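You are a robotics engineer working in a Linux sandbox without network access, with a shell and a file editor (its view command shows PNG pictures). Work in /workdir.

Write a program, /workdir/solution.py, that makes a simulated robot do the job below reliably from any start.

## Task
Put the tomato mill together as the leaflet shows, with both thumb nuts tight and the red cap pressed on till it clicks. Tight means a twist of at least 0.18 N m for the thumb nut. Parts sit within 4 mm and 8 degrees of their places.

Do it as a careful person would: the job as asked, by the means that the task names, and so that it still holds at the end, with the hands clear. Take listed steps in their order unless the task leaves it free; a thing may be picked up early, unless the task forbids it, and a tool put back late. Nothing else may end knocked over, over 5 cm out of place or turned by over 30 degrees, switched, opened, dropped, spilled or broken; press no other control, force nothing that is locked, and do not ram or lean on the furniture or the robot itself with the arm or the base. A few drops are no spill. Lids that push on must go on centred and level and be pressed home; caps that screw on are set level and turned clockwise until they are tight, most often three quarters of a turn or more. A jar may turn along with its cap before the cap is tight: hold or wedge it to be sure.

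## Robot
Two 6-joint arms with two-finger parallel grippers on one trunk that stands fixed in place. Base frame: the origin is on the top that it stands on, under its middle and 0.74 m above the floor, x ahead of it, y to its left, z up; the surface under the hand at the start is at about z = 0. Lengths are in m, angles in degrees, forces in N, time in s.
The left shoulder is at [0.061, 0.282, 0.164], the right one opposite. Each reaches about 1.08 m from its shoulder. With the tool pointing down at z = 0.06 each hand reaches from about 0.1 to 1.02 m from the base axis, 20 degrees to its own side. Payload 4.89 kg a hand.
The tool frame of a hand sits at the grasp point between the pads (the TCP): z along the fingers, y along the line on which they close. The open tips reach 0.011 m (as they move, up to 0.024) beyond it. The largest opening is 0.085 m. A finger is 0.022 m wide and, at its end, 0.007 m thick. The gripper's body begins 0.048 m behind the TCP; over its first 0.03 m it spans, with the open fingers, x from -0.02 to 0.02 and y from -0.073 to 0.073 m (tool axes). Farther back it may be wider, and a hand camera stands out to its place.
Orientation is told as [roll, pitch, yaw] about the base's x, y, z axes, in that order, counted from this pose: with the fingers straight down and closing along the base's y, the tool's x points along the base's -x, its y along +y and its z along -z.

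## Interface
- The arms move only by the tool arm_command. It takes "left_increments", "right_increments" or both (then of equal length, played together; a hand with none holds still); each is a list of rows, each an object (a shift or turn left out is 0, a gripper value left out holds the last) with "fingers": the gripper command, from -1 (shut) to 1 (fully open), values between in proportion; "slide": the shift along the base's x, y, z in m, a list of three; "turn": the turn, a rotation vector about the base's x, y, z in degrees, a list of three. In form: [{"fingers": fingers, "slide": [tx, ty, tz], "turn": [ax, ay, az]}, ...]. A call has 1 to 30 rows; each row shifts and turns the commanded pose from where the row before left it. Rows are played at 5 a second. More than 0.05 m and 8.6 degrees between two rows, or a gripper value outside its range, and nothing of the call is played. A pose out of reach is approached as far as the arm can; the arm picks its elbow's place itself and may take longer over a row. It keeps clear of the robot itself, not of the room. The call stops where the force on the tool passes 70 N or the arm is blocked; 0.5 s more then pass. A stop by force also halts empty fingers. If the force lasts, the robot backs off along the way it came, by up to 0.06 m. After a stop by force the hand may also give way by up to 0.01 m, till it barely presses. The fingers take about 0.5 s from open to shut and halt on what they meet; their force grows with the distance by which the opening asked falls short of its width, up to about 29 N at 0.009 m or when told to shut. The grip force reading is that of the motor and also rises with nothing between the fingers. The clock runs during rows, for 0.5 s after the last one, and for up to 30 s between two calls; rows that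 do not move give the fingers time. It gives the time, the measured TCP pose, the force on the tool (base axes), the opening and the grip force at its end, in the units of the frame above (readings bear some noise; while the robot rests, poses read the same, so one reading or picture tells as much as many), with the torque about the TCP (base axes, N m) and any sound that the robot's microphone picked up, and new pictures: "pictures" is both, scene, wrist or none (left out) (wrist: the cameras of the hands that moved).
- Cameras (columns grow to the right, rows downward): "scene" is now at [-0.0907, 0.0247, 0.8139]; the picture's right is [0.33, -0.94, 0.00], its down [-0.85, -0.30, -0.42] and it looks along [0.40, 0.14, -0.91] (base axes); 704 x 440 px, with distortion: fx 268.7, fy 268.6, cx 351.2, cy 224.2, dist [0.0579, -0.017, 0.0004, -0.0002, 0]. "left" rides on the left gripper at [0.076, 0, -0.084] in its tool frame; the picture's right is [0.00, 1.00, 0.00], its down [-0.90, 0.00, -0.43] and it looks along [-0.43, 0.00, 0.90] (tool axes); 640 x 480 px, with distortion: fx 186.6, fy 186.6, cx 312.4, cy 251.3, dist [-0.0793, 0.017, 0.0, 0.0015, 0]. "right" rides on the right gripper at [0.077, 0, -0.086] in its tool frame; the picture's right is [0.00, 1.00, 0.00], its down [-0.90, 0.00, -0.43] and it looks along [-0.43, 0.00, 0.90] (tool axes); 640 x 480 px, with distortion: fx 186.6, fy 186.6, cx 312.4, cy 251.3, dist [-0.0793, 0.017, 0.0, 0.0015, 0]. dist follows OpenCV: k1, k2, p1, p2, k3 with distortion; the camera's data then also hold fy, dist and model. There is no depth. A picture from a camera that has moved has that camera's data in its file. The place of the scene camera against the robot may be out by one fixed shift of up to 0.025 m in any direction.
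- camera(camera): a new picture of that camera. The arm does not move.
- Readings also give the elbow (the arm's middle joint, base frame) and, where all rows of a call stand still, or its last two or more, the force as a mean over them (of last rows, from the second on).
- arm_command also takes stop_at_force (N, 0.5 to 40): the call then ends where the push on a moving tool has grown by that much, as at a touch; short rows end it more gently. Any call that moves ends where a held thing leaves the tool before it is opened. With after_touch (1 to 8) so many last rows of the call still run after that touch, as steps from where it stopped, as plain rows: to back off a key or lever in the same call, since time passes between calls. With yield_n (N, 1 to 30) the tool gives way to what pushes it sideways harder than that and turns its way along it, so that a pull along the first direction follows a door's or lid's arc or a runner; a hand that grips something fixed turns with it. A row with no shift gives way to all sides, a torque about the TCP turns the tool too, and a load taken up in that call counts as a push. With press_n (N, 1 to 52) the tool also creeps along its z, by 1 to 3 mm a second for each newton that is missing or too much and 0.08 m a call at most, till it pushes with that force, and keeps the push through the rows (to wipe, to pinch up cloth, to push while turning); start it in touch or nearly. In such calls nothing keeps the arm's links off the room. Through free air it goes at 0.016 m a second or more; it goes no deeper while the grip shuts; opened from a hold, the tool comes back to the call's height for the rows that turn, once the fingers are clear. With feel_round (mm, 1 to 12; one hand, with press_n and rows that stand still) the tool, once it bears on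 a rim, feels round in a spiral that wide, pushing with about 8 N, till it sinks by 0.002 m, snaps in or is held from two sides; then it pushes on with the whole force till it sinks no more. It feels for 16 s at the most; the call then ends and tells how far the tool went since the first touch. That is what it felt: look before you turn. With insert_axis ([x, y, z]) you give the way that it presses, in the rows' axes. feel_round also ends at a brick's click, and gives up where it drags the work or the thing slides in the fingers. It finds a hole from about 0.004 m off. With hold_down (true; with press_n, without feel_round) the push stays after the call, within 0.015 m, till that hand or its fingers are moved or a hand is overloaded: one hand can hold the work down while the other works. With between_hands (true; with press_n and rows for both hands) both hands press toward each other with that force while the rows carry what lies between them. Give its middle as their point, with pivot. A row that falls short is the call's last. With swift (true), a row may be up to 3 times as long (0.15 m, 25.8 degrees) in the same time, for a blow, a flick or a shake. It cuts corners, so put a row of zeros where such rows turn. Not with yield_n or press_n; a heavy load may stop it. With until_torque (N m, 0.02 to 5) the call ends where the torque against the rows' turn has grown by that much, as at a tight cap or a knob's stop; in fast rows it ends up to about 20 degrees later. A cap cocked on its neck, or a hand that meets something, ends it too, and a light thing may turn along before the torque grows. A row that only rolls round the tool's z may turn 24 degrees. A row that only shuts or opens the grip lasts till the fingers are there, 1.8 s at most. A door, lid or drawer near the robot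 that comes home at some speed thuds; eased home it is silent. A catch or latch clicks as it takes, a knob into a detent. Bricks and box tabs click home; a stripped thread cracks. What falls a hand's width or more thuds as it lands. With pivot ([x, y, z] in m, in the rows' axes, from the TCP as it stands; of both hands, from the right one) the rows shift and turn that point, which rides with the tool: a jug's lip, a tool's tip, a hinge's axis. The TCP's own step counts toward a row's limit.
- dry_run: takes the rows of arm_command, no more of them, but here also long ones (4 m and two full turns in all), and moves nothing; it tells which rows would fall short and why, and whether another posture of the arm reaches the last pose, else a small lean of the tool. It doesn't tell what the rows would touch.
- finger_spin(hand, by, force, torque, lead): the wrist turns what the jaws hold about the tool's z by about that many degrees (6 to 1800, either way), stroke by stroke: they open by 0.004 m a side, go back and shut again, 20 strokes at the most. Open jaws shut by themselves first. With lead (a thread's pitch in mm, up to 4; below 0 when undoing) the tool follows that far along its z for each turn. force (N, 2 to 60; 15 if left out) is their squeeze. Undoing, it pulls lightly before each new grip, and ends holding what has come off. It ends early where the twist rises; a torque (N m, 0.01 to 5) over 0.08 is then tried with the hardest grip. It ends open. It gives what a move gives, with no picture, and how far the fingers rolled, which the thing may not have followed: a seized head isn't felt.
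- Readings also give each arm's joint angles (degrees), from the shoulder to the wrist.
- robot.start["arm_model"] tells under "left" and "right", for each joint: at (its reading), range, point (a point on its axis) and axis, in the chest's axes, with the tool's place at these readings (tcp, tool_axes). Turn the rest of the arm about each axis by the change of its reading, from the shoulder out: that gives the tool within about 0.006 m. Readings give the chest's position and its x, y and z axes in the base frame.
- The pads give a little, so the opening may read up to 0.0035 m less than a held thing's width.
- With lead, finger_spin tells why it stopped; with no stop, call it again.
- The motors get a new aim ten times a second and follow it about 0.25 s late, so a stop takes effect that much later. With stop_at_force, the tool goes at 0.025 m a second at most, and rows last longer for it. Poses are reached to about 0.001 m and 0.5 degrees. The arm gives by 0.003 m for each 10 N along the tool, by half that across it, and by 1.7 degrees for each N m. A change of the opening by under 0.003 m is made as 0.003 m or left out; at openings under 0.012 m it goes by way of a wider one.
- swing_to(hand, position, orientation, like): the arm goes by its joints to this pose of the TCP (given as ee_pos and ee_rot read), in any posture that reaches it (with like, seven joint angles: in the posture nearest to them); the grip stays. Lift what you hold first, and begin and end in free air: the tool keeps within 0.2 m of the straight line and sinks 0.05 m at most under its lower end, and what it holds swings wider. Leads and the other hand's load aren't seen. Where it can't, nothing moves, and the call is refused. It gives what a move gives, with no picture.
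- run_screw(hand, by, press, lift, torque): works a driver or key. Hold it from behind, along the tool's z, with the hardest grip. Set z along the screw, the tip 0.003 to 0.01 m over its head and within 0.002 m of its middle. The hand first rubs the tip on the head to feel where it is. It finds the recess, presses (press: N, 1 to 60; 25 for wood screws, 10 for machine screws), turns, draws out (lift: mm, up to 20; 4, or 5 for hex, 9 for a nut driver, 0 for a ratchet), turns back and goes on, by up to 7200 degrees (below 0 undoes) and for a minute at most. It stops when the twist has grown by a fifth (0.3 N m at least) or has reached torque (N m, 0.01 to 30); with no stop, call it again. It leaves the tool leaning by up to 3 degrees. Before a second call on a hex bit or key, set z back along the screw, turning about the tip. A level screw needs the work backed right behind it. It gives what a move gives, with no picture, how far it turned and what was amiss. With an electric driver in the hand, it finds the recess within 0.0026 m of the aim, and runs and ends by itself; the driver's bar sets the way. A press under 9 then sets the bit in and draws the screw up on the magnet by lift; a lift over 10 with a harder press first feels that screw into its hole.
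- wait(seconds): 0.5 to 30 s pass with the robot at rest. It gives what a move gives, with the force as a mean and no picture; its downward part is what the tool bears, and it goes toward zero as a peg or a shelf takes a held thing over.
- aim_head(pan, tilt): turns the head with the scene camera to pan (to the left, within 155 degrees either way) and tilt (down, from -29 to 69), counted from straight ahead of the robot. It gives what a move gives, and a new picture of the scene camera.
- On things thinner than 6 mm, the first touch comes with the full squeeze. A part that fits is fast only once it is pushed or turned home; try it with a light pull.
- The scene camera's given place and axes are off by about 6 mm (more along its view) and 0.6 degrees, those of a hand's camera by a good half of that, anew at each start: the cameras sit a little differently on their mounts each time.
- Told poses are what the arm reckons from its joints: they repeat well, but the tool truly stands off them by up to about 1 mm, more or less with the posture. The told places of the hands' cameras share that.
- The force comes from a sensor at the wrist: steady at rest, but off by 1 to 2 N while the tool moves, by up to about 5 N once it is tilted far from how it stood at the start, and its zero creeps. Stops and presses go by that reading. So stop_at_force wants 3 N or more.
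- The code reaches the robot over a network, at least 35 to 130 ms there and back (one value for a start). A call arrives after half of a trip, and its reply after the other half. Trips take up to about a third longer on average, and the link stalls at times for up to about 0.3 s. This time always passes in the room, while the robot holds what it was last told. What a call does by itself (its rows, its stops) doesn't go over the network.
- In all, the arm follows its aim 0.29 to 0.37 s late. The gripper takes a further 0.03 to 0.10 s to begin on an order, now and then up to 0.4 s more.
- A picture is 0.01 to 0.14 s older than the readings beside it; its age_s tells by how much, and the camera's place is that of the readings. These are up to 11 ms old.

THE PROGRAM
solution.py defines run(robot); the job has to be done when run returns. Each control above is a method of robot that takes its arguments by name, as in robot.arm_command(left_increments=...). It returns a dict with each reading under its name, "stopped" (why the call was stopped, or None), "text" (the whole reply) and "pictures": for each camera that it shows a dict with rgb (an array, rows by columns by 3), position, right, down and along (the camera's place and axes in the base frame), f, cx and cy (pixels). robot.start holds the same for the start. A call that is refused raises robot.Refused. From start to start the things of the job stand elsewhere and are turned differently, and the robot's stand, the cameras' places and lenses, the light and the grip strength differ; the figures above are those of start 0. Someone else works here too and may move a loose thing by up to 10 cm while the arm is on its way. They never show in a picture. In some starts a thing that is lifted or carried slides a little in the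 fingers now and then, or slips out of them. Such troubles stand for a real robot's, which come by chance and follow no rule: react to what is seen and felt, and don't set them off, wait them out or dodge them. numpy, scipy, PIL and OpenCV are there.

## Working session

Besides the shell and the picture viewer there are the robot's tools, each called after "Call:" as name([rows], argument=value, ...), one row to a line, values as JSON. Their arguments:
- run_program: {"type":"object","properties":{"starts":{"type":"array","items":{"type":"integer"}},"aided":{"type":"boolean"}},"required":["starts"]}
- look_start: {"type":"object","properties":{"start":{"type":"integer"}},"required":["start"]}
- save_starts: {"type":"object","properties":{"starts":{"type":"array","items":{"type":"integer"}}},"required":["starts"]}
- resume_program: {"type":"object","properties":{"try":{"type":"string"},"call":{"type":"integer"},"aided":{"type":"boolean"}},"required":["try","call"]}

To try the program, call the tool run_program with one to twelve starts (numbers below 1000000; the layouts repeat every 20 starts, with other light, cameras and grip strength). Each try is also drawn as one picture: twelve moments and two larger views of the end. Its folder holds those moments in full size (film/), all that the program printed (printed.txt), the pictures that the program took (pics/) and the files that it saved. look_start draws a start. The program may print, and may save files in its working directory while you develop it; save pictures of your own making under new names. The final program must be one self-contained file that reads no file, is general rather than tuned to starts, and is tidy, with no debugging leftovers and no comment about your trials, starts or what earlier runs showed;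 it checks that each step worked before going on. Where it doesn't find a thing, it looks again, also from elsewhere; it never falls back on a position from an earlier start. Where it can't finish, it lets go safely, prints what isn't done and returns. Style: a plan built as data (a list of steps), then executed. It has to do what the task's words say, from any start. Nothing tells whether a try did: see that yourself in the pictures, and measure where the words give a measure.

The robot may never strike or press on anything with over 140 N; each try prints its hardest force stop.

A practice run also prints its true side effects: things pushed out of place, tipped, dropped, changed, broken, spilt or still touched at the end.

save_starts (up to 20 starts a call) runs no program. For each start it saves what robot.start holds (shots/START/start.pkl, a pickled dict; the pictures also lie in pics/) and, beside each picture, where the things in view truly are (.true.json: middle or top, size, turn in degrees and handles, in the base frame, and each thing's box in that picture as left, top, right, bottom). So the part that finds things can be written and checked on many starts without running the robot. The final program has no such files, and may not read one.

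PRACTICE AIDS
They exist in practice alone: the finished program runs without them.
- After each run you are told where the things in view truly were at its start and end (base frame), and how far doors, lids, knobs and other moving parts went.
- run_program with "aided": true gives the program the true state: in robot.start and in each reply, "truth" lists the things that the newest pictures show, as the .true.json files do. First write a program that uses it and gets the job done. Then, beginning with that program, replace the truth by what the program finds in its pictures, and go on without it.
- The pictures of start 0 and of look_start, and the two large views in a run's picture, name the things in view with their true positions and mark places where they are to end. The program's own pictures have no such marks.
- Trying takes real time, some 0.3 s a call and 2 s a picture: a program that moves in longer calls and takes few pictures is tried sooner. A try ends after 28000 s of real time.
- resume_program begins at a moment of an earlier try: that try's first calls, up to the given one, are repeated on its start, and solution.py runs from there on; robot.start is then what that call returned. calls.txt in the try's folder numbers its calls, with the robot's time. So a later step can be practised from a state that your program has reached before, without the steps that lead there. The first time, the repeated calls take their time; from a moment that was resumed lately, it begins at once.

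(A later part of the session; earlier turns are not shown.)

View /workdir/v/a.png

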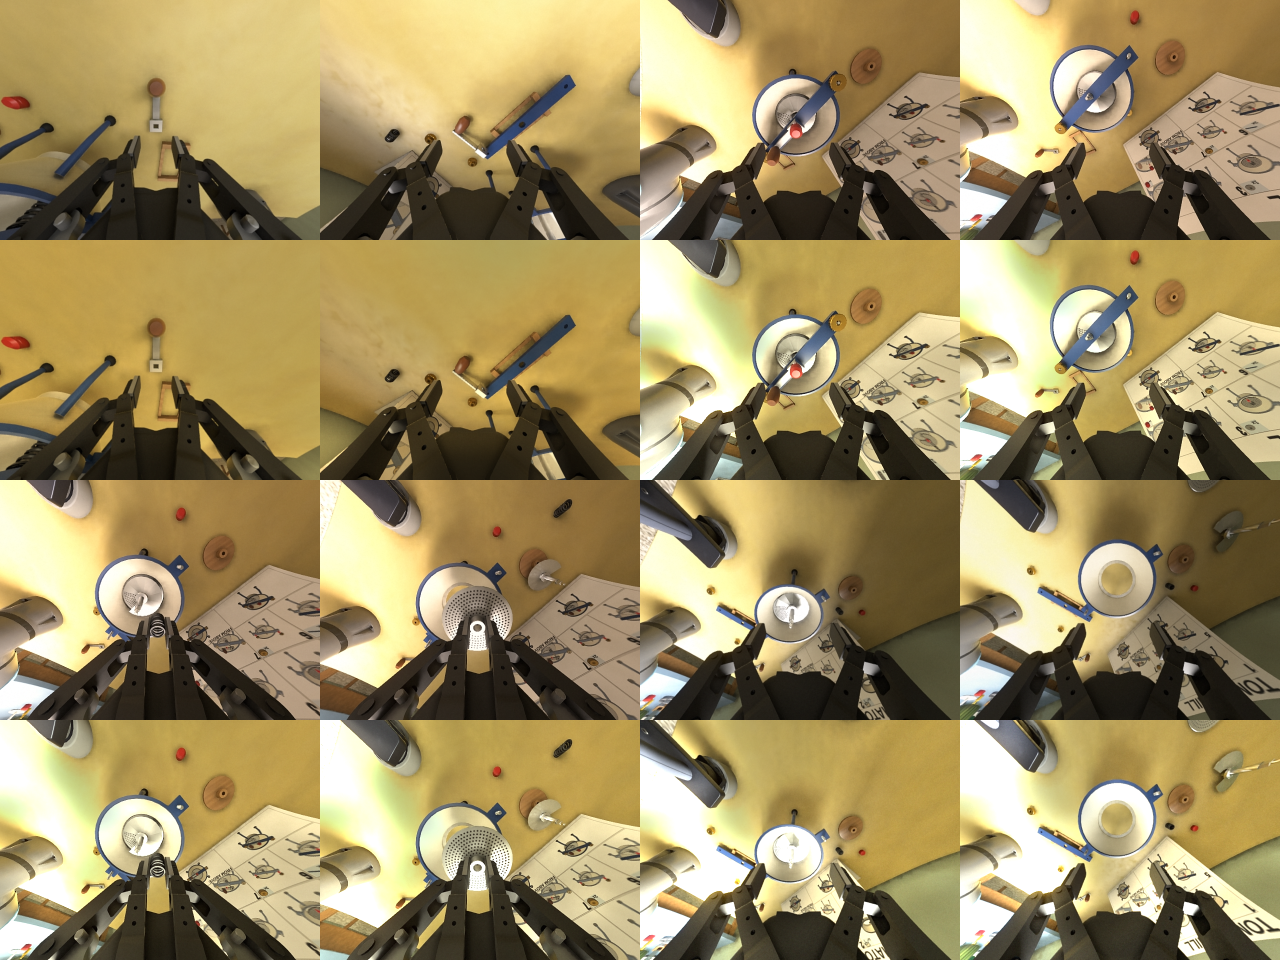

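```bash
cd /workdir; ls; wc -l src/*.py; cat dev/build.sh dev/mk.sh
```

```text
bak
dev
pics
runs
shots
solution.py
src
start0
v
   83 src/a_head.py
   86 src/b_kin.py
  208 src/c_shapes.py
  213 src/d_view.py
  184 src/d_zfind.py
  229 src/e_arm.py
  177 src/f_cell.py
  208 src/g_take.py
  201 src/h_seat.py
  102 src/i_plan.py
 1691 total
#!/bin/bash
cd /workdir && cat src/[a-z]_*.py > ${1:-dev/sol.py}
#!/bin/bash
# dev build: sources + hooks (+ optional extra file)
cd /workdir && dev/build.sh && cat dev/sol.py dev/hook.py $1 > solution.py && python3 -c "import ast;ast.parse(open('solution.py').read())"
```

```bash
cd /workdir; cat src/a_head.py src/b_kin.py src/c_shapes.py
```

```text
import heapq
from contextlib import suppress
from dataclasses import dataclass, replace
from functools import cached_property
from itertools import compress, cycle
from typing import Callable

import cv2
import numpy as np
from scipy.ndimage import gaussian_filter1d
from scipy.spatial.transform import Rotation

UP = np.array([0.0, 0.0, 1.0])
FINGERS_DOWN = np.diag([-1.0, 1.0, -1.0])


class Trouble(Exception):
    """Something did not go as meant; the step may be tried again."""


class NoWay(Trouble):
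    """An arm has no clear way to where it should go, and has stayed where it was."""


def unit(v):
    return v / (np.linalg.norm(v, axis=-1, keepdims=True) + 1e-12)


def wrap(degrees):
    return (degrees + 180.0) % 360.0 - 180.0


def spin(axis, degrees):
    return Rotation.from_rotvec(np.asarray(axis, float) * degrees, degrees=True).as_matrix()


def pose(position=(0, 0, 0), axes=np.eye(3)):
    frame = np.eye(4)
    frame[:3, :3], frame[:3, 3] = axes, position
    return frame


def shifted(frame, by):
    return pose(frame[:3, 3] + by, frame[:3, :3])


def raised(frame, by):
    return shifted(frame, UP * by)


def carry(frame, points):
    """Points given in a frame, in the frame's parent."""
    return np.asarray(points) @ frame[:3, :3].T + frame[:3, 3]


def inverse(frame):
    return np.linalg.inv(frame)


def turn_between(a, b):
    """Rotation vector in degrees, base axes, from frame a to frame b."""
    return Rotation.from_matrix(b[:3, :3] @ a[:3, :3].T).as_rotvec(degrees=True)


def yaw_of(frame):
    """The frame's turn about the vertical, once its tilt is taken out."""
    return np.degrees(np.arctan2(frame[1, 0] - frame[0, 1], frame[0, 0] + frame[1, 1]))


def tilt_of(frame):
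    return np.degrees(np.arccos(np.clip(frame[2, 2], -1, 1)))


def tool_axes(yaw, lean=0.0):
    """Fingers down, the camera looking toward yaw; a lean tips the wrist back, to the camera's side."""
    return spin(UP, yaw) @ spin((0, 1, 0), -lean) @ FINGERS_DOWN


def straight(a, b, step=0.04, angle=8.0):
    """Poses along the straight way from a to b, one for each row."""
    slide, turn = b[:3, 3] - a[:3, 3], turn_between(a, b)
    rows = max(1, int(np.ceil(max(np.linalg.norm(slide) / step, np.linalg.norm(turn) / angle))))
    return [pose(a[:3, 3] + slide * t, spin(turn, t) @ a[:3, :3]) for t in np.arange(1, rows + 1) / rows]


# ---------------------------------------------------------------- the robot's own shape

UPPER_ARM, FOREARM, WRIST_LINK, TOOL_LENGTH = 0.425, 0.392, 0.100, 0.242
SHOULDER_OFFSET, FOREARM_OFFSET, TOOL_OFFSET = 0.138, 0.007, 0.134
CAMERA_AT = np.array([0.076, 0.0, -0.084])
WIDEST = 0.085


def tip_reach(opening):
    """How far the finger tips reach beyond the TCP."""
    return np.interp(opening, [0.017, 0.025, 0.034, 0.055, 0.085], [0.0242, 0.0239, 0.0231, 0.020, 0.011])


def beads(a, b, radius, count):
    """A row of balls (x, y, z, radius) from a to b; a and b may be stacks of points."""
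    a, b = np.asarray(a, float), np.asarray(b, float)
    centres = a[..., None, :] + (b - a)[..., None, :] * np.linspace(0, 1, count)[:, None]
    return np.concatenate([centres, np.full(centres.shape[:-1] + (1,), radius)], -1)


def hand_balls(opening):
    """The gripper and its camera as balls in the tool frame."""
    tip, half = tip_reach(opening), opening / 2
    balls = [beads((0, 0, -0.095), (0, 0, -0.16), 0.041, 4),
             beads((0, -0.012, -0.072), (0, 0.012, -0.072), 0.028, 2),
             beads((0.05, 0, -0.105), CAMERA_AT + (0.004, 0, -0.01), 0.027, 2)]
    for side in (-1, 1):
        for x in (-0.008, 0, 0.008):
            balls.append(beads((x, side * (half + 0.0035), tip - 0.0036), (x, side * (half + 0.0035), tip - 0.036), 0.0037, 6))
        balls.append(beads((0, side * (half + 0.006), tip - 0.014), (0, side * (half + 0.007), tip - 0.032), 0.007, 3))
        balls.append(beads((0, side * (half + 0.016), tip - 0.046), (0, side * (0.042 + half * 0.35), -0.07), 0.017, 4))
    return np.vstack(balls)


def gap(balls, others):
    """The least gap between each stack of balls and a set of other balls."""
    apart = np.linalg.norm(balls[..., :, None, :3] - others[..., None, :, :3], axis=-1)
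    return (apart - balls[..., :, None, 3] - others[..., None, :, 3]).min(axis=(-1, -2))


class Linkage:
    """Where an arm's links lie for given tool poses, in the elbow-up posture that it starts in."""

    MAST = np.vstack([beads((0, 0, 0.01), (0, 0, 0.04), 0.06, 2), beads((0.055, 0, 0.085), (-0.09, 0, 0.085), 0.04, 5),
                      beads((-0.012, 0, 0.12), (-0.143, 0, 0.7), 0.03, 20)])

    def __init__(self, side, start):
        self.sign = 1 if side == "left" else -1
        self.hub = np.add(start["chest position"], start["arm_model"][side]["point"][0])
        self.column = np.vstack([beads(self.hub * (1, 1, 0) + UP * 0.02, self.hub * (1, 1, 0) + UP * 0.05, 0.076, 2),
                                 beads(self.hub - UP * 0.07, self.hub + UP * 0.02, 0.061, 3)])

    def bearing(self, point):
        """Direction of the arm's plane, in degrees, with the wrist over a point."""
        dx, dy = point[..., 0] - self.hub[0], point[..., 1] - self.hub[1]
        aside = np.arcsin(np.minimum(TOOL_OFFSET / np.hypot(dx, dy), 1))
        return np.degrees(np.arctan2(dy, dx) + self.sign * aside)

    def solve(self, tools):
        """For a stack of tool poses: within the joints' ranges, shoulder and upper arm balls, lower arm balls."""
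        along = tools[:, :3, 2]
        wrist = tools[:, :3, 3] - along * TOOL_LENGTH
        bearing = np.radians(self.bearing(wrist))
        out = np.stack([np.cos(bearing), np.sin(bearing), 0 * bearing], 1)
        inward = np.cross(out, UP) * self.sign
        link = unit(np.cross(inward, along)) * self.sign
        knuckle = wrist - link * WRIST_LINK
        ahead, high = ((knuckle - self.hub) * out).sum(1), knuckle[:, 2] - self.hub[2]
        span = np.hypot(ahead, high)
        cosine = (UPPER_ARM ** 2 + span ** 2 - FOREARM ** 2) / (2 * UPPER_ARM * span)
        rise = np.arctan2(high, ahead) + np.arccos(np.clip(cosine, -1, 1))
        elbow = self.hub + UPPER_ARM * (out * np.cos(rise)[:, None] + UP * np.sin(rise)[:, None])
        roll = np.degrees(np.arccos(np.clip(-(tools[:, :3, 0] * link).sum(1), -1, 1)))
        ok = ((span > 0.135) & (span < UPPER_ARM + FOREARM - 0.012) & (ahead > 0.03) & (roll < 168)
              & (np.abs(np.degrees(bearing)) < 168))
        near = knuckle - inward * (TOOL_OFFSET - FOREARM_OFFSET)
        upper = np.concatenate([beads(self.hub + inward * 0.04, self.hub + inward * 0.155, 0.061, 4),
                                beads(self.hub + inward * SHOULDER_OFFSET, elbow + inward * SHOULDER_OFFSET, 0.052, 12),
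                                beads(elbow + inward * 0.02, elbow + inward * 0.15, 0.058, 4)], 1)
        lower = np.concatenate([beads(elbow + inward * FOREARM_OFFSET, near, 0.04, 11),
                                beads(near - inward * 0.02, knuckle, 0.042, 5),
                                beads(knuckle - link * 0.02, wrist, 0.042, 4),
                                beads(wrist - along * 0.025, wrist + along * 0.07, 0.042, 4)], 1)
        return ok, upper, lower


# ---------------------------------------------------------------- the things' shapes
# Sizes are written in mm and kept in m. A solid tells its signed distance and its edges (points and tangents).

MM = 0.001


def segment(a, b, spacing):
    a, b = np.asarray(a, float), np.asarray(b, float)
    count = max(2, int(np.linalg.norm(b - a) / spacing))
    points = a + (b - a) * ((np.arange(count) + 0.5) / count)[:, None]
    return np.hstack([points, np.tile(unit(b - a), (count, 1))])


def ring(centre, radius, z, spacing):
    count = max(10, int(2 * np.pi * radius / spacing))
    angle = (np.arange(count) + 0.5) * 2 * np.pi / count
    cos, sin = np.cos(angle), np.sin(angle)
    return np.stack([centre[0] + radius * cos, centre[1] + radius * sin, z + 0 * cos, -sin, cos, 0 * cos], 1)


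def overhang(*excess):
    """Signed distance from how far a point lies beyond each pair of faces."""
    excess = np.stack(excess)
    return np.sqrt((np.maximum(excess, 0) ** 2).sum(0)) + np.minimum(excess.max(0), 0)


class Round:
    """A cylinder or cone, perhaps bored. shows: t, b (top, bottom), T, B (the same of the bore), s (sides)."""

    def __init__(self, colour, z, radius, bore=0, at=(0, 0), shows="tbTs"):
        self.colour, self.shows = colour, shows
        self.z, self.at = np.multiply(z, MM), np.multiply(at, MM)
        self.radius, self.bore = np.broadcast_to(radius, 2) * MM, np.broadcast_to(bore, 2) * MM

    def distance(self, p):
        r, z = np.hypot(p[..., 0] - self.at[0], p[..., 1] - self.at[1]), p[..., 2]
        radial = r - np.interp(z, self.z, self.radius)
        if self.bore.any():
            radial = np.maximum(radial, np.interp(z, self.z, self.bore) - r)
        slope = (self.radius[1] - self.radius[0]) / (self.z[1] - self.z[0])
        return overhang(radial / np.hypot(1, slope), np.maximum(self.z[0] - z, z - self.z[1]))

    def edges(self, eye, spacing):
        rims = {"b": (self.radius[0], 0), "t": (self.radius[1], 1), "B": (self.bore[0], 0), "T": (self.bore[1], 1)}
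        found = [ring(self.at, r, self.z[end], spacing) for key, (r, end) in rims.items() if key in self.shows and r]
        dx, dy = eye[:2] - self.at
        level = self.radius[0] + (self.radius[1] - self.radius[0]) * (eye[2] - self.z[0]) / (self.z[1] - self.z[0])
        if "s" in self.shows and abs(level) < np.hypot(dx, dy):
            for angle in np.arctan2(dy, dx) + np.array([-1, 1]) * np.arccos(level / np.hypot(dx, dy)):
                out = np.array([np.cos(angle), np.sin(angle)])
                found.append(segment(*[(*(self.at + out * r), z) for r, z in zip(self.radius, self.z)], spacing))
        return found

    def points(self, spacing):
        levels = np.linspace(*self.z, int(np.ptp(self.z) / spacing) + 2)
        found = []
        for z in levels:
            inner, outer = np.interp(z, self.z, self.bore), np.interp(z, self.z, self.radius)
            count = int((outer - inner) / spacing) + 1
            found += [ring(self.at, inner + (outer - inner) * (k + 0.5) / count, z, spacing) for k in range(count)]
        return np.vstack(found)[:, :3]


class Hoop:
    """A ring of round wire about the z axis."""

    def __init__(self, colour, z, radius, wire):
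        self.colour, self.z, self.radius, self.wire = colour, z * MM, radius * MM, wire * MM

    def distance(self, p):
        return np.hypot(np.hypot(p[..., 0], p[..., 1]) - self.radius, p[..., 2] - self.z) - self.wire

    def edges(self, eye, spacing):
        core = ring((0, 0), self.radius, self.z, spacing)
        aside = np.hstack([unit(np.cross(core[:, 3:], eye - core[:, :3])) * self.wire, 0 * core[:, 3:]])
        return [core + aside, core - aside]

    def points(self, spacing):
        return ring((0, 0), self.radius, self.z, spacing)[:, :3]


class Block:
    """A box, with round holes (x, radius) or a square one marked on its faces, perhaps leant back about x."""

    def __init__(self, colour, x, y, z, holes=(), square=0, lean=0, shows=True):
        self.colour, self.holes, self.square, self.shows = colour, holes, square * MM, shows
        self.low, self.high = np.transpose([x, y, z]) * MM
        self.axes = spin((1, 0, 0), -lean)

    def distance(self, p):
        p = p @ self.axes
        return overhang(*np.moveaxis(np.maximum(self.low - p, p - self.high), -1, 0))

    def edges(self, eye, spacing):
        if not self.shows:
            return []
        corners = [np.where([i & 1, i & 2, i & 4], self.high, self.low) for i in range(8)]
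        found = [segment(corners[i], corners[i | bit], spacing) for i in range(8) for bit in (1, 2, 4) if not i & bit]
        face = self.high[2] if eye[2] > self.high[2] else self.low[2]
        found += [ring((x * MM, 0), radius * MM, face, spacing / 2) for x, radius in self.holes]
        if self.square:
            a = self.square
            found += [segment((a * u, a * v, face), (-a * v, a * u, face), spacing) for u in (-1, 1) for v in (-1, 1)]
        return [np.hstack([e[:, :3] @ self.axes.T, e[:, 3:] @ self.axes.T]) for e in found]

    def points(self, spacing):
        counts = ((self.high - self.low) / spacing).astype(int) + 1
        grid = np.stack(np.meshgrid(*[(np.arange(n) + 0.5) / n for n in counts]), -1).reshape(-1, 3)
        return (self.low + grid * (self.high - self.low)) @ self.axes.T


class Blade:
    """The paddle's blade: five sixths of a turn of a screw."""

    colour, SWEEP, INNER, OUTER = "pale", np.radians(300), 0.014, 0.049

    def height(self, angle):
        return 0.0223 - 0.0188 * angle / self.SWEEP

    def at(self, radius, angle):
        return np.stack([radius * np.cos(angle), radius * np.sin(angle), self.height(angle) + 0 * radius], -1)

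    def distance(self, p):
        r, angle = np.hypot(p[..., 0], p[..., 1]), np.arctan2(p[..., 1], p[..., 0]) % (2 * np.pi)
        past = np.minimum(angle - self.SWEEP, 2 * np.pi - angle) * r
        return overhang(r - self.OUTER, np.abs(p[..., 2] - self.height(angle) + 0.0004) - 0.0008,
                        np.where(angle > self.SWEEP, past, -1))

    def edges(self, eye, spacing):
        angle = np.linspace(0.04, self.SWEEP - 0.04, int(self.SWEEP * self.OUTER / spacing))
        rim = self.at(self.OUTER, angle)
        return [np.hstack([rim, unit(self.at(self.OUTER, angle + 0.01) - rim)])] + [
            segment(self.at(self.INNER + 0.002, end), self.at(self.OUTER, end), spacing / 1.5) for end in (0.0, self.SWEEP)]

    def points(self, spacing):
        return np.vstack([self.at(r, np.linspace(0.1, self.SWEEP - 0.1, int(self.SWEEP * r / spacing) + 2))
                          for r in np.arange(self.OUTER - 0.003, self.INNER, -spacing)])


class Shape:
    """A kind of thing: its solids, and how far apart its edges are sampled."""

    def __init__(self, solids, spacing):
        self.solids, self.spacing = solids, spacing * MM
        clouds = [solid.points(self.spacing * 2) for solid in solids]
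        self.cloud = np.vstack(clouds)
        self.colours = np.concatenate([[solid.colour] * len(cloud) for solid, cloud in zip(solids, clouds)])
        self.middle = (self.cloud.min(0) + self.cloud.max(0)) / 2
        self.extent = np.linalg.norm(self.cloud - self.middle, axis=1).max() + self.spacing * 2

    def distance(self, points):
        return np.min([solid.distance(points) for solid in self.solids], axis=0)

    def edges(self, eye):
        return np.vstack([edge for solid in self.solids for edge in solid.edges(eye, self.spacing)])


STUD_X, STUD_TOP, RIM_TOP, LEDGE = 0.102, 0.154, 0.130, 0.070

SHAPES = {
    "bowl": Shape([Hoop("blue", 128.2, 87.9, 3.4),
                   Round("pale", (77.6, 126.3), (56.5, 87.5), (53.8, 85.2), shows="B"),
                   Round("pale", (66.7, 70), 56.5, 45.7, shows="B"),
                   Round("pale", (70, 77.6), 56.5, 53.8, shows="")]
                  + [Block("blue", sorted((s * 88, s * 115.8)), (-12.75, 12.75), (122, 129.7)) for s in (-1, 1)]
                  + [Round("pale", (130, 154), 3, at=(s * 102, 0), shows="s") for s in (-1, 1)]
                  + [Round("black", z, r, at=(s * at, t * at), shows="") for s in (-1, 1) for t in (-1, 1)
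                     for z, r, at in (((0, 8), 12, 72.5), ((8, 55), 8, 70), ((55, 100), 10, 64))], 4),
    "sieve": Shape([Round("pale", (0, 2.6), 52.8, shows="tb"), Round("pale", (2.6, 18.5), 11, 4.5, shows="tTs")], 3),
    "paddle": Shape([Blade(), Round("pale", (0, 14), 3.7, shows=""), Round("pale", (14, 23.2), 14.2, shows="t"),
                     Round("pale", (23.2, 68.6), 6.35, shows="ts"),
                     Block("pale", (-4.25, 4.25), (-4.25, 4.25), (68.6, 80)),
                     Round("pale", (80, 90), 2.6, shows="ts")], 3),
    "spring": Shape([Round("black", (1.5, 31.5), 10.2, 7.2, shows="tbs")], 2),
    "bridge": Shape([Block("blue", (-115.9, 115.9), (-12.95, 12.95), (0, 8), holes=((-102, 3.6), (0, 7.05), (102, 3.6)))], 4),
    "nut": Shape([Round("brass", (5, 16), 12, 3.6), Round("brass", (0, 5), 7.2, 3.6, shows="tbBs")], 2),
    "crank": Shape([Block("pale", (-12, 12), (-12, 12), (0, 10.3), square=4.4),
                    Block("pale", (12, 76), (-6.75, 6.75), (0, 5)),
                    Round("wood", (5, 28), (9, 12.3), at=(68, 0), shows="s"),
                    Round("wood", (28, 46), (12.3, 8), at=(68, 0), shows="ts")], 2.5),
    "cap": Shape([Round("red", (0, 13.7), 10.8, 3.6, shows="tbBs"), Round("red", (13.7, 18), (10.8, 7.8), shows="ts")], 2),
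    "paddle holder": Shape([Round("wood", (0, 6), 45, shows="tb"), Round("wood", (6, 28), 10, 4.5, shows="tTs")], 3),
    "bridge holder": Shape([Block("wood", (s * 55 - 6, s * 55 + 6), (-30, 30), (0, 12)) for s in (-1, 1)]
                           + [Block("wood", (-49, 49), (s * 26 - 4, s * 26 + 4), (0, 5)) for s in (-1, 1)], 4),
    "leaflet": Shape([Block("pale", (-210, 210), (0, 3), (0, 298), lean=27.5),
                      Block("pale", (-210, 210), (80, 190), (0, 120), shows=False)], 10),
}


class Thing:
    """A shape at a pose."""

    def __init__(self, kind, frame):
        self.kind, self.shape, self.frame = kind, SHAPES[kind], frame
        self.merit = 0.0

    @property
    def middle(self):
        return carry(self.frame, self.shape.middle)

    def distance(self, points, within=0.06):
        """Signed distance of points in the base frame; beyond `within` only a lower bound."""
        apart = np.linalg.norm(points - self.middle, axis=-1) - self.shape.extent
        near = apart < within
        apart[near] = self.shape.distance(carry(inverse(self.frame), points[near]))
        return apart
```

```bash
cd /workdir; cat src/d_view.py src/d_zfind.py
```

```text
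# ---------------------------------------------------------------- pictures

TABLE_COLOUR = np.array([1.0, 0.84, 0.42], np.float32)

# Middle and spread of log(red / green), log(blue / green) and log(green) in a balanced picture.
COLOURS = {"table": ((0.17, -0.66, -0.14), (0.025, 0.06, 0.25)),
           "pale": ((0.08, -0.32, -0.3), (0.035, 0.11, 0.38)),
           "black": ((0.15, -0.44, -1.4), (0.07, 0.17, 0.33)),
           "blue": ((-0.11, 0.12, -0.75), (0.09, 0.12, 0.4)),
           "wood": ((0.36, -0.62, -0.68), (0.1, 0.13, 0.3)),
           "brass": ((0.26, -0.95, -0.3), (0.06, 0.17, 0.35)),
           "red": ((1.05, -0.45, -1.2), (0.22, 0.2, 0.35))}


def sample(image, uv):
    """An image's values at any stack of pixel places."""
    flat = uv.reshape(-1, 2).astype(np.float32)
    padded = np.resize(flat, (len(flat) // 1024 + 1, 1024, 2))
    values = cv2.remap(image, padded, None, cv2.INTER_LINEAR, borderMode=cv2.BORDER_REPLICATE)
    return values.reshape(-1, *image.shape[2:])[:len(flat)].reshape(uv.shape[:-1] + image.shape[2:])


def blur(image, sigma):
    return cv2.GaussianBlur(image, (0, 0), sigma)


def balanced(rgb):
    """The picture with colour cast and uneven light taken out, going by the yellow table."""
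    small = blur(rgb, 2)[2::4, 2::4] + 1
    red, green, blue = np.moveaxis(small, -1, 0)
    yellow = np.where((green < red * 1.02) & (green > red * 0.68) & (red > np.median(red) * 0.7), 1 - blue / green, 0)
    cast = np.median(small[yellow >= np.percentile(yellow, 95) - 0.1], axis=0)
    red, green, blue = np.moveaxis(small / cast, -1, 0)
    table = np.exp(-((red / green - 0.98) / 0.08) ** 2 - ((blue / green - 1.1) / 0.22) ** 2) * np.clip(green * 5 - 1.5, 0, 1)
    light = (blur(table * green, 7) + 0.03) / (blur(table, 7) + 0.03)
    return rgb * TABLE_COLOUR / cast / cv2.resize(light, rgb.shape[1::-1])[..., None]


def gripper_hulls(opening):
    """Convex pieces, in the tool frame, that cover the gripper as its camera sees it."""
    tip, half = tip_reach(opening), opening / 2
    pieces = [[(x, y, z) for x in (-0.03, 0.03) for y in (-0.04, 0.04) for z in (-0.059, -0.1)]]
    for side in (-1, 1):
        pad = [(half, tip), (half + 0.007, tip), (half + 0.013, tip - 0.012), (half, tip - 0.04), (half + 0.014, tip - 0.04)]
        link = [(half + 0.001, tip - 0.04), (half + 0.03, tip - 0.044), (0.004 + half / 8, -0.075), (0.08 + half / 4, -0.095)]
        pieces += [[(x, side * y, z) for x in (-0.011, 0.011) for y, z in pad],
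                   [(x, side * y, z) for x in (-0.012, 0.014) for y, z in link]]
    return [np.array(piece) for piece in pieces]


class View:
    """A picture of a hand's camera, with the hand's pose and the robot's balls when it was taken."""

    def __init__(self, picture, tool, opening, robot, mount):
        self.rgb = balanced(picture["rgb"].astype(np.float32))
        self.glare = (picture["rgb"].min(2) > 215).astype(np.float32)
        self.lens = picture["f"], picture["fy"], picture["cx"], picture["cy"], picture["dist"]
        self.told = pose(picture["position"], np.transpose([picture["right"], picture["down"], picture["along"]]))
        self.tool, self.opening, self.robot, self.load = tool, opening, robot, None
        self.set_mount(mount)

    def set_mount(self, mount):
        """Correct the camera's told place, and mark the pixels that the gripper leaves free."""
        self.frame = self.told @ mount
        self.eye = self.frame[:3, 3]
        self.free = np.zeros(self.rgb.shape[:2], np.float32)
        self.free[4:-4, 4:-4] = 1
        for piece in gripper_hulls(self.opening):
            cv2.fillConvexPoly(self.free, cv2.convexHull(self.project(carry(self.tool, piece)).astype(np.int32)), 0)
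        self.free = cv2.erode(self.free, np.ones((3, 3)))

    def project(self, points, frame=None):
        frame = self.frame if frame is None else frame
        local = (points - frame[:3, 3]) @ frame[:3, :3]
        depth = np.maximum(local[..., 2], 1e-3)
        x, y = np.clip(local[..., 0] / depth, -9, 9), np.clip(local[..., 1] / depth, -9, 9)
        fx, fy, cx, cy, (k1, k2, p1, p2, _) = self.lens
        r2 = np.minimum(x * x + y * y, 6)
        bulge = 1 + r2 * (k1 + k2 * r2)
        return np.stack([fx * (x * bulge + 2 * p1 * x * y + p2 * (r2 + 2 * x * x)) + cx,
                         fy * (y * bulge + 2 * p2 * x * y + p1 * (r2 + 2 * y * y)) + cy], -1)

    def shows(self, points, things):
        """Which points lie in the picture with neither the robot nor one of the things before them."""
        shown = sample(self.free, self.project(points)) > 0.99
        points = points[shown]
        rays, lengths = unit(self.eye - points), np.linalg.norm(self.eye - points, axis=1)[:, None]

        def chords(centres, radii):
            from_eye = rays @ (self.eye - centres).T
            half = np.sqrt(np.maximum(radii ** 2 - ((self.eye - centres) ** 2).sum(1) + from_eye ** 2, 0))
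            return np.maximum(lengths - from_eye - half, 0.0012), np.minimum(lengths - from_eye + half, lengths)

        clear = np.greater_equal(*chords(self.robot[:, :3], self.robot[:, 3])).all(1)
        for thing in [*things, self.load] if self.load else things:
            gone, end = np.squeeze(chords(thing.middle[None], thing.shape.extent), -1)
            for _ in range(30):
                live = np.flatnonzero(clear & (gone < end))
                if not len(live):
                    break
                apart = thing.distance(points[live] + rays[live] * gone[live, None])
                clear[live[apart < -0.0002]] = False
                gone[live] += np.maximum(apart, 0) + 0.0012
        shown[shown] = clear
        return shown

    def level(self, points, height):
        """Where the camera's rays through the points pass a height."""
        return self.eye + (points - self.eye) * (height - self.eye[2]) / (points[..., 2:] - self.eye[2])

    def outline(self, thing, things=None):
        """The thing's edge points in its own frame, their pixels and normals; given things, only those shown."""
        edges = thing.shape.edges(carry(inverse(thing.frame), self.eye))
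        if things is not None:
            edges = edges[self.shows(carry(thing.frame, edges[:, :3]), [thing, *things])]
        return edges

    def trace(self, frame, edges, camera=None):
        """Where edge points fall in the picture, and the edges' normals there."""
        uv = self.project(carry(frame, edges[:, :3]), camera)
        along = unit(self.project(carry(frame, edges[:, :3] + edges[:, 3:] * 1e-4), camera) - uv)
        return uv, along[:, ::-1] * (-1, 1)

    def nearest_edges(self, uv, normals, radius):
        """For each pixel place, how far along its normal the likeliest edge lies, and how strong it is."""
        steps = np.arange(-radius - 2, radius + 2.01, 0.25)
        line = uv[:, None] + normals[:, None] * steps[:, None]
        profile = sum(sample(self.rgb, line + normals[:, None, ::-1] * (-k, k)) for k in (-1, 0, 1)) / 3
        slope = np.linalg.norm(gaussian_filter1d(profile, 2.5, axis=1, order=1), axis=2) * 4
        before, here, after = slope[:, 7:-9], slope[:, 8:-8], slope[:, 9:-7]
        merit = np.sqrt(here) * (here >= before) * (here > after) * np.exp(-0.85 * (steps[8:-8] / radius) ** 2)
        best = np.arange(len(uv)), merit.argmax(1)
        bend = np.minimum(before[best] - 2 * here[best] + after[best], -1e-9)
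        return steps[8:-8][best[1]] + 0.125 * (before[best] - after[best]) / bend, here[best] * (merit[best] > 0)

    @cached_property
    def grain(self):
        """At each pixel, the direction across the edge there as a doubled angle; short where there is no edge."""
        smooth = blur(self.rgb, 0.7)
        du, dv = cv2.Sobel(smooth, -1, 1, 0, scale=1 / 8), cv2.Sobel(smooth, -1, 0, 1, scale=1 / 8)
        uu, vv, uv = (blur(product.sum(2), 0.9) for product in (du * du, dv * dv, du * dv))
        return np.dstack([uu - vv, 2 * uv]) / (uu + vv + 0.03 ** 2)[..., None]

    @cached_property
    def soft_grain(self):
        return blur(self.grain * self.free[..., None], 0.8)

    @cached_property
    def tints(self):
        """For each colour, how likely each pixel is to show it."""
        red, green, blue = np.moveaxis(np.log(blur(self.rgb, 0.7) + 0.02), -1, 0)
        features = np.dstack([red - green, blue - green, green])
        odds = {name: (1 + (((features - np.float32(middle)) / np.float32(spread)) ** 2).sum(2) / 8) ** -5.5
                      / np.float32(np.prod(spread) ** 0.5) for name, (middle, spread) in COLOURS.items()}
        total = sum(odds.values()) + 0.05
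        return {name: chance / total for name, chance in odds.items()}


def doubled(normals):
    """Directions as their doubled angles, so that opposite ones are alike."""
    return np.stack([normals[:, 0] ** 2 - normals[:, 1] ** 2, 2 * normals[:, 0] * normals[:, 1]], -1)


def nudged(frame, step):
    """A frame shifted (m) and turned (degrees) along its own axes."""
    return frame @ pose(step[:3], spin(step[3:], 1))


def settle_on(misfit, spread, start, scale):
    """Robust least squares, each unknown held near zero within its spread."""
    free = np.flatnonzero(spread)
    x, probes = start.copy(), np.diag(spread * 1e-3)[free]
    for _ in range(4):
        error = misfit(x)
        slopes = np.stack([misfit(x + probe) - error for probe in probes], 1) * 1e3
        weighted = slopes.T / (1 + (error / scale) ** 2) / (2 * scale) ** 2
        step = np.linalg.solve(weighted @ slopes + np.eye(len(free)), weighted @ error + x[free] / spread[free])
        x[free] -= spread[free] * step
    return x


def fit(views, thing, spread, things=(), radii=(4, 2.5, 1.5, 1.5), about=None, mount=np.zeros(6)):
    """Move a thing till its edges lie on those in the views; with `mount`, the views' camera too.

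    spread: how far it may be off along and about each axis of the frame `about` (else its own), in m and degrees.
    Gives the thing as fitted and the change to the camera's mount.
    """
    about = thing.frame if about is None else about
    within = inverse(about) @ thing.frame
    x, outlines = np.zeros(12), []
    for turn, radius in enumerate(radii):
        now = Thing(thing.kind, nudged(about, x[:6]) @ within)
        if turn % 2 == 0:
            outlines = [(view, view.outline(now, things)) for view in views]
        matches = []
        for view, edges in outlines:
            if len(edges):
                uv, normals = view.trace(now.frame, edges, nudged(view.frame, x[6:]))
                offsets, strength = view.nearest_edges(uv, normals, radius)
                real = strength > 0.02
                matches.append((view, edges[real, :3], (uv + normals * offsets[:, None])[real], normals[real]))
        if not matches:
            break

        def misfit(trial):
            frame = nudged(about, trial[:6]) @ within
            return np.concatenate([((view.project(carry(frame, points), nudged(view.frame, trial[6:])) - uv) * normals).sum(1)
                                   for view, points, uv, normals in matches])

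        x = settle_on(misfit, np.r_[spread, mount], x, max(0.35, radius / 5))
    return Thing(thing.kind, nudged(about, x[:6]) @ within), nudged(np.eye(4), x[6:])


# ---------------------------------------------------------------- finding things

def stance(height, tilt=0.0, toward=0.0):
    """A way to lie: the origin's height in mm, and how far and toward which of its sides the thing's axis leans."""
    return pose(UP * height * MM, spin(spin(UP, toward)[:, 1], tilt))


@dataclass
class Looks:
    """How to spot a kind of thing: a patch or ring of colour (middle and radius in mm), and the ways it may lie.

    stances: as it is laid out; tumbles: (tilt, toward) after a fall; ends: (height, whether it has a hole) of each.
    """
    colour: str
    patch: tuple
    radius: float
    stances: list
    yaws: range = range(1)
    spread: tuple = (0.004, 0.004, 0, 0, 0, 0)
    leeway: tuple = (9, 9)
    tumbles: tuple = ()
    ends: tuple = ()
    hollow: bool = False


def tumbles(tilts, sides=(0,)):
    return tuple((tilt, side) for tilt in tilts for side in sides)


FLAT, LOOSE = (0.004, 0.004, 0, 0, 0, 6), (0.004, 0.004, 0.003, 6, 6, 8)
ANY_TILT = tumbles((20, 50, 70, 90, 110, 135, 160, 180))

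LOOKS = {
    "bowl": Looks("blue", (0, 0, 128), 88, [stance(0)], range(-180, 0, 6), FLAT, (17, 17), hollow=True),
    "leaflet": Looks("pale", (0, 45, 85), 130, [stance(0)], range(-150, -29, 3), FLAT, (170, 70)),
    "bridge": Looks("blue", (0, 0, 8), 60, [stance(12), stance(0)], range(-90, 90, 3), (0.004, 0.004, 0.001, 0, 0, 3), (90, 20),
                    tumbles((4,), (0, 180)) + tumbles((20,), (90, 270))),
    "sieve": Looks("pale", (0, 0, 3), 48, [stance(0)], leeway=(23, 23), tumbles=tumbles((8, 18))),
    "paddle": Looks("pale", (0, 0, 14), 44, [stance(0, 14, 130), stance(14)] + [stance(7, 19, side) for side in range(0, 360, 45)],
                    range(0, 360, 15), LOOSE, (22, 22), tumbles((120,), range(0, 360, 30))),
    "paddle holder": Looks("wood", (0, 0, 6), 42, [stance(0)], leeway=(21, 21)),
    "crank": Looks("wood", (68, 0, 28), 14, [stance(0)], range(0, 360, 6), FLAT,
                   tumbles=tumbles((87, 115), (90, 270)) + tumbles((153,), (180,))),
    "cap": Looks("red", (0, 0, 10), 12, [stance(0)], tumbles=ANY_TILT, ends=((0, True), (18, False))),
    "spring": Looks("black", (0, 0, 17), 12, [stance(0)], tumbles=ANY_TILT[:4]),
    "nut": Looks("brass", (0, 0, 11), 12, [stance(0)], leeway=(16, 16), tumbles=ANY_TILT, ends=((0, True), (16, True))),
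}


def lattice(reach, step):
    """Level shifts on a square grid."""
    lines = [np.arange(-int(far / step), int(far / step) + 1) * step for far in np.broadcast_to(reach, 2)]
    return np.stack(np.meshgrid(*lines, [0.0], indexing="ij"), -1)[:, :, 0]


def unclaimed(view, points, colour, things):
    """Which points the view shows with no known thing of that colour before or behind them."""
    return view.shows(view.level(points, 0), [thing for thing in things if colour in thing.shape.colours])


def patches(views, looks, things, middle, reach, heights):
    """Places where the views agree on a patch that no known thing accounts for: (strength, place), the strongest first."""
    cells = 16 if looks.hollow else 4
    grid = lattice(reach, looks.radius * MM / cells)[:, :, None] + [(middle[0], middle[1], z) for z in heights]
    radius = np.linalg.norm(lattice(2, 1 / cells), axis=-1)
    inner, outer = np.exp(-((radius - 1) / 0.07) ** 2 if looks.hollow else -radius ** 2), np.exp(-radius ** 2 / 4)
    inner, outer = inner / inner.sum(), outer / outer.sum()
    votes, voters = np.zeros(grid.shape[:3]), 1
    for view in views:
        uv = view.project(grid)
        tint, table = sample(view.tints[looks.colour], uv), sample(view.tints["table"] * view.free, uv)
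        lit = tint > 0.2
        lit[lit] = view.shows(grid[lit], things) & unclaimed(view, grid[lit], looks.colour, things)
        patch = cv2.filter2D(tint * lit, -1, inner - outer, borderType=cv2.BORDER_CONSTANT)
        votes += np.atleast_3d(np.maximum(patch, 0) * (0.3 + cv2.filter2D(table, -1, outer)))
        voters = voters + sample(view.free, uv)
    votes /= np.sqrt(voters)
    peaks = (votes >= cv2.dilate(votes.max(2), np.ones((7, 7)))[..., None]) & (votes > 0.01)
    return sorted(zip(votes[peaks], grid[peaks]), key=lambda patch: -patch[0])


def best_poses(views, kind, frames, shifts, count, points=110):
    """Of all frames under all small shifts, those whose edges agree best with the views."""
    scores = np.zeros((len(frames), len(shifts)))
    for view in views:
        for score, frame in zip(scores, frames):
            edges = view.outline(Thing(kind, frame))
            edges = edges[::len(edges) // points + 1]
            uv, normals = view.trace(frame, edges)
            slopes = (view.project(carry(frame, edges[:, :3]) + spin(UP, -yaw_of(frame))[:, None] * MM) - uv) / MM
            score += (sample(view.soft_grain, uv + np.tensordot(shifts, slopes, 1)) * doubled(normals)).sum(-1).mean(1)
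    return [shifted(frames[i], spin(UP, yaw_of(frames[i])) @ shifts[scores[i].argmax()])
            for i in np.argsort(-scores.max(1))[:count]]


def merit(views, thing, things):
    """From 0 to 1, how well the views bear out the thing's edges and its colours."""
    edges, tints = [], []
    every = len(thing.shape.cloud) // 150 + 1
    cloud, colours = carry(thing.frame, thing.shape.cloud[::every]), thing.shape.colours[::every]
    for view in views:
        uv, normals = view.trace(thing.frame, view.outline(thing, things))
        edges.append((sample(view.grain, uv) * doubled(normals)).sum(-1))
        shown = view.shows(cloud + unit(view.eye - cloud) * 0.006, [thing, *things])
        for name in set(colours):
            uv = view.project(cloud[shown & (colours == name)])
            tints.append(np.maximum(sample(view.tints[name], uv), sample(view.glare, uv) * (name in ("brass", "pale"))))
    edges, tints = np.concatenate(edges), np.concatenate(tints)
    full = len(views[0].outline(thing))
    return edges.sum() / max(len(edges), 0.3 * full) * min(1.0, 0.55 + 0.6 * tints.sum() / (len(tints) + 1))


def home_in(views, thing, things, spread, leeway=0.008):
    """The thing as the views show it, looked for within a small level shift of where it is thought to be."""
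    shifts = lattice(leeway, max(leeway / 8, min(np.linalg.norm(view.eye - thing.middle) for view in views) / 200))
    frame = best_poses(views, thing.kind, [thing.frame], shifts.reshape(-1, 3), 1, 400)[0]
    found = fit(views, Thing(thing.kind, frame), spread, things, about=pose(frame[:3, 3]))[0]
    found.merit = merit(views, found, things)
    return found


def find(views, kind, things, middle=(0.35, 0.0), reach=0.7):
    """The likeliest pose of a kind of thing near a place, apart from the things already known."""
    looks = LOOKS[kind]
    patch = np.multiply(looks.patch, MM)
    leeway = np.multiply(looks.leeway, MM)
    best = None
    for _, place in patches(views, looks, things, middle, reach, carry(looks.stances[0], patch)[2:])[:6]:
        near = sorted((view for view in views if looks.hollow or view.shows(place[None], things)[0]),
                      key=lambda view: np.linalg.norm(view.eye - place) ** 2 / abs(view.eye - place)[2])[:4]
        if not near or best and best.merit > 0.62:
            continue
        frames = [pose(axes=spin(UP, yaw)) @ lie for lie in looks.stances for yaw in looks.yaws]
        frames = [shifted(frame, (place - carry(frame, patch)) * (1, 1, 0)) for frame in frames]
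        shifts = lattice(leeway, max(leeway[1] / 16, np.linalg.norm(near[0].eye - place) / 140)).reshape(-1, 3)
        for frame in best_poses(near, kind, frames, shifts, 3 if len(looks.stances) > 2 else 1):
            thing = home_in(near, Thing(kind, frame), things, looks.spread, min(leeway[1], 0.02))
            cloud = carry(thing.frame, thing.shape.cloud[thing.shape.colours == looks.colour])
            own = max(unclaimed(view, cloud[::len(cloud) // 60 + 1], looks.colour, things).mean() for view in near)
            if own > 0.45 and thing.merit > (best.merit if best else 0.3):
                best = thing
    return best


def resting(kind, axes):
    """The frame of a thing that is turned so and touches the table."""
    return pose(UP * -(SHAPES[kind].edges(axes[0] * 9)[:, :3] @ axes[2]).min(), axes)


def ends_agree(views, thing, things):
    """From -1 to 1, how well a round part's ends show a dark hole where they have one, and none where they have none."""
    votes, weights = 0.0, 0.3
    for z, holed in LOOKS[thing.kind].ends:
        outward = thing.frame[:3, 2] * np.sign(z * MM - thing.shape.middle[2])
        hole, face = (carry(thing.frame, ring((0, 0), radius * MM, z * MM, 1)[:, :3]) for radius in (1.2, 5.5))
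        for view in views:
            facing = outward @ unit(view.eye - hole[0])
            if facing > 0.2 and view.shows(hole + outward * MM, things).all():
                inside, around = (sample(view.rgb, view.project(points))[:, 0] for points in (hole, face))
                dark = np.interp(np.percentile(inside, 30) / np.median(around), (0.55, 0.85), (1, -1))
                votes, weights = votes + facing * (dark if holed else -dark), weights + facing
    return votes / weights


def find_tumbled(views, kind, things, middle):
    """The likeliest pose of a part close to a place, at any height and however it has come to lie."""
    looks = LOOKS[kind]
    patch, leeway = np.multiply(looks.patch, MM), np.multiply(looks.leeway, MM)
    turns = range(0, 360, looks.yaws.step if len(looks.yaws) > 1 else 20)
    found = []
    for _, place in patches(views, looks, things, middle, looks.radius * MM + 0.03, np.arange(0.004, 0.2, 0.004))[:1]:
        shifts = lattice(leeway, max(leeway[1] / 16, np.linalg.norm(views[0].eye - place) / 140)).reshape(-1, 3)
        for lie in looks.stances + [resting(kind, stance(0, *tumble)[:3, :3]) for tumble in looks.tumbles]:
            above = place[2] - carry(lie, patch)[2]
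            frames = [pose(UP * above * (above > 0.012), spin(UP, yaw)) @ lie for yaw in (turns if tilt_of(lie) % 180 else looks.yaws)]
            frames = [shifted(frame, (place - carry(frame, patch)) * (1, 1, 0)) for frame in frames]
            for frame in best_poses(views, kind, frames, shifts, 3):
                thing = home_in(views, Thing(kind, frame), things, LOOSE if above > 0.012 else (0.004, 0.004, 0.0005, 3, 3, 8), 0.003)
                thing.ends = ends_agree(views, thing, things)
                thing.merit += 0.12 * thing.ends
                found.append(thing)
    return found
```

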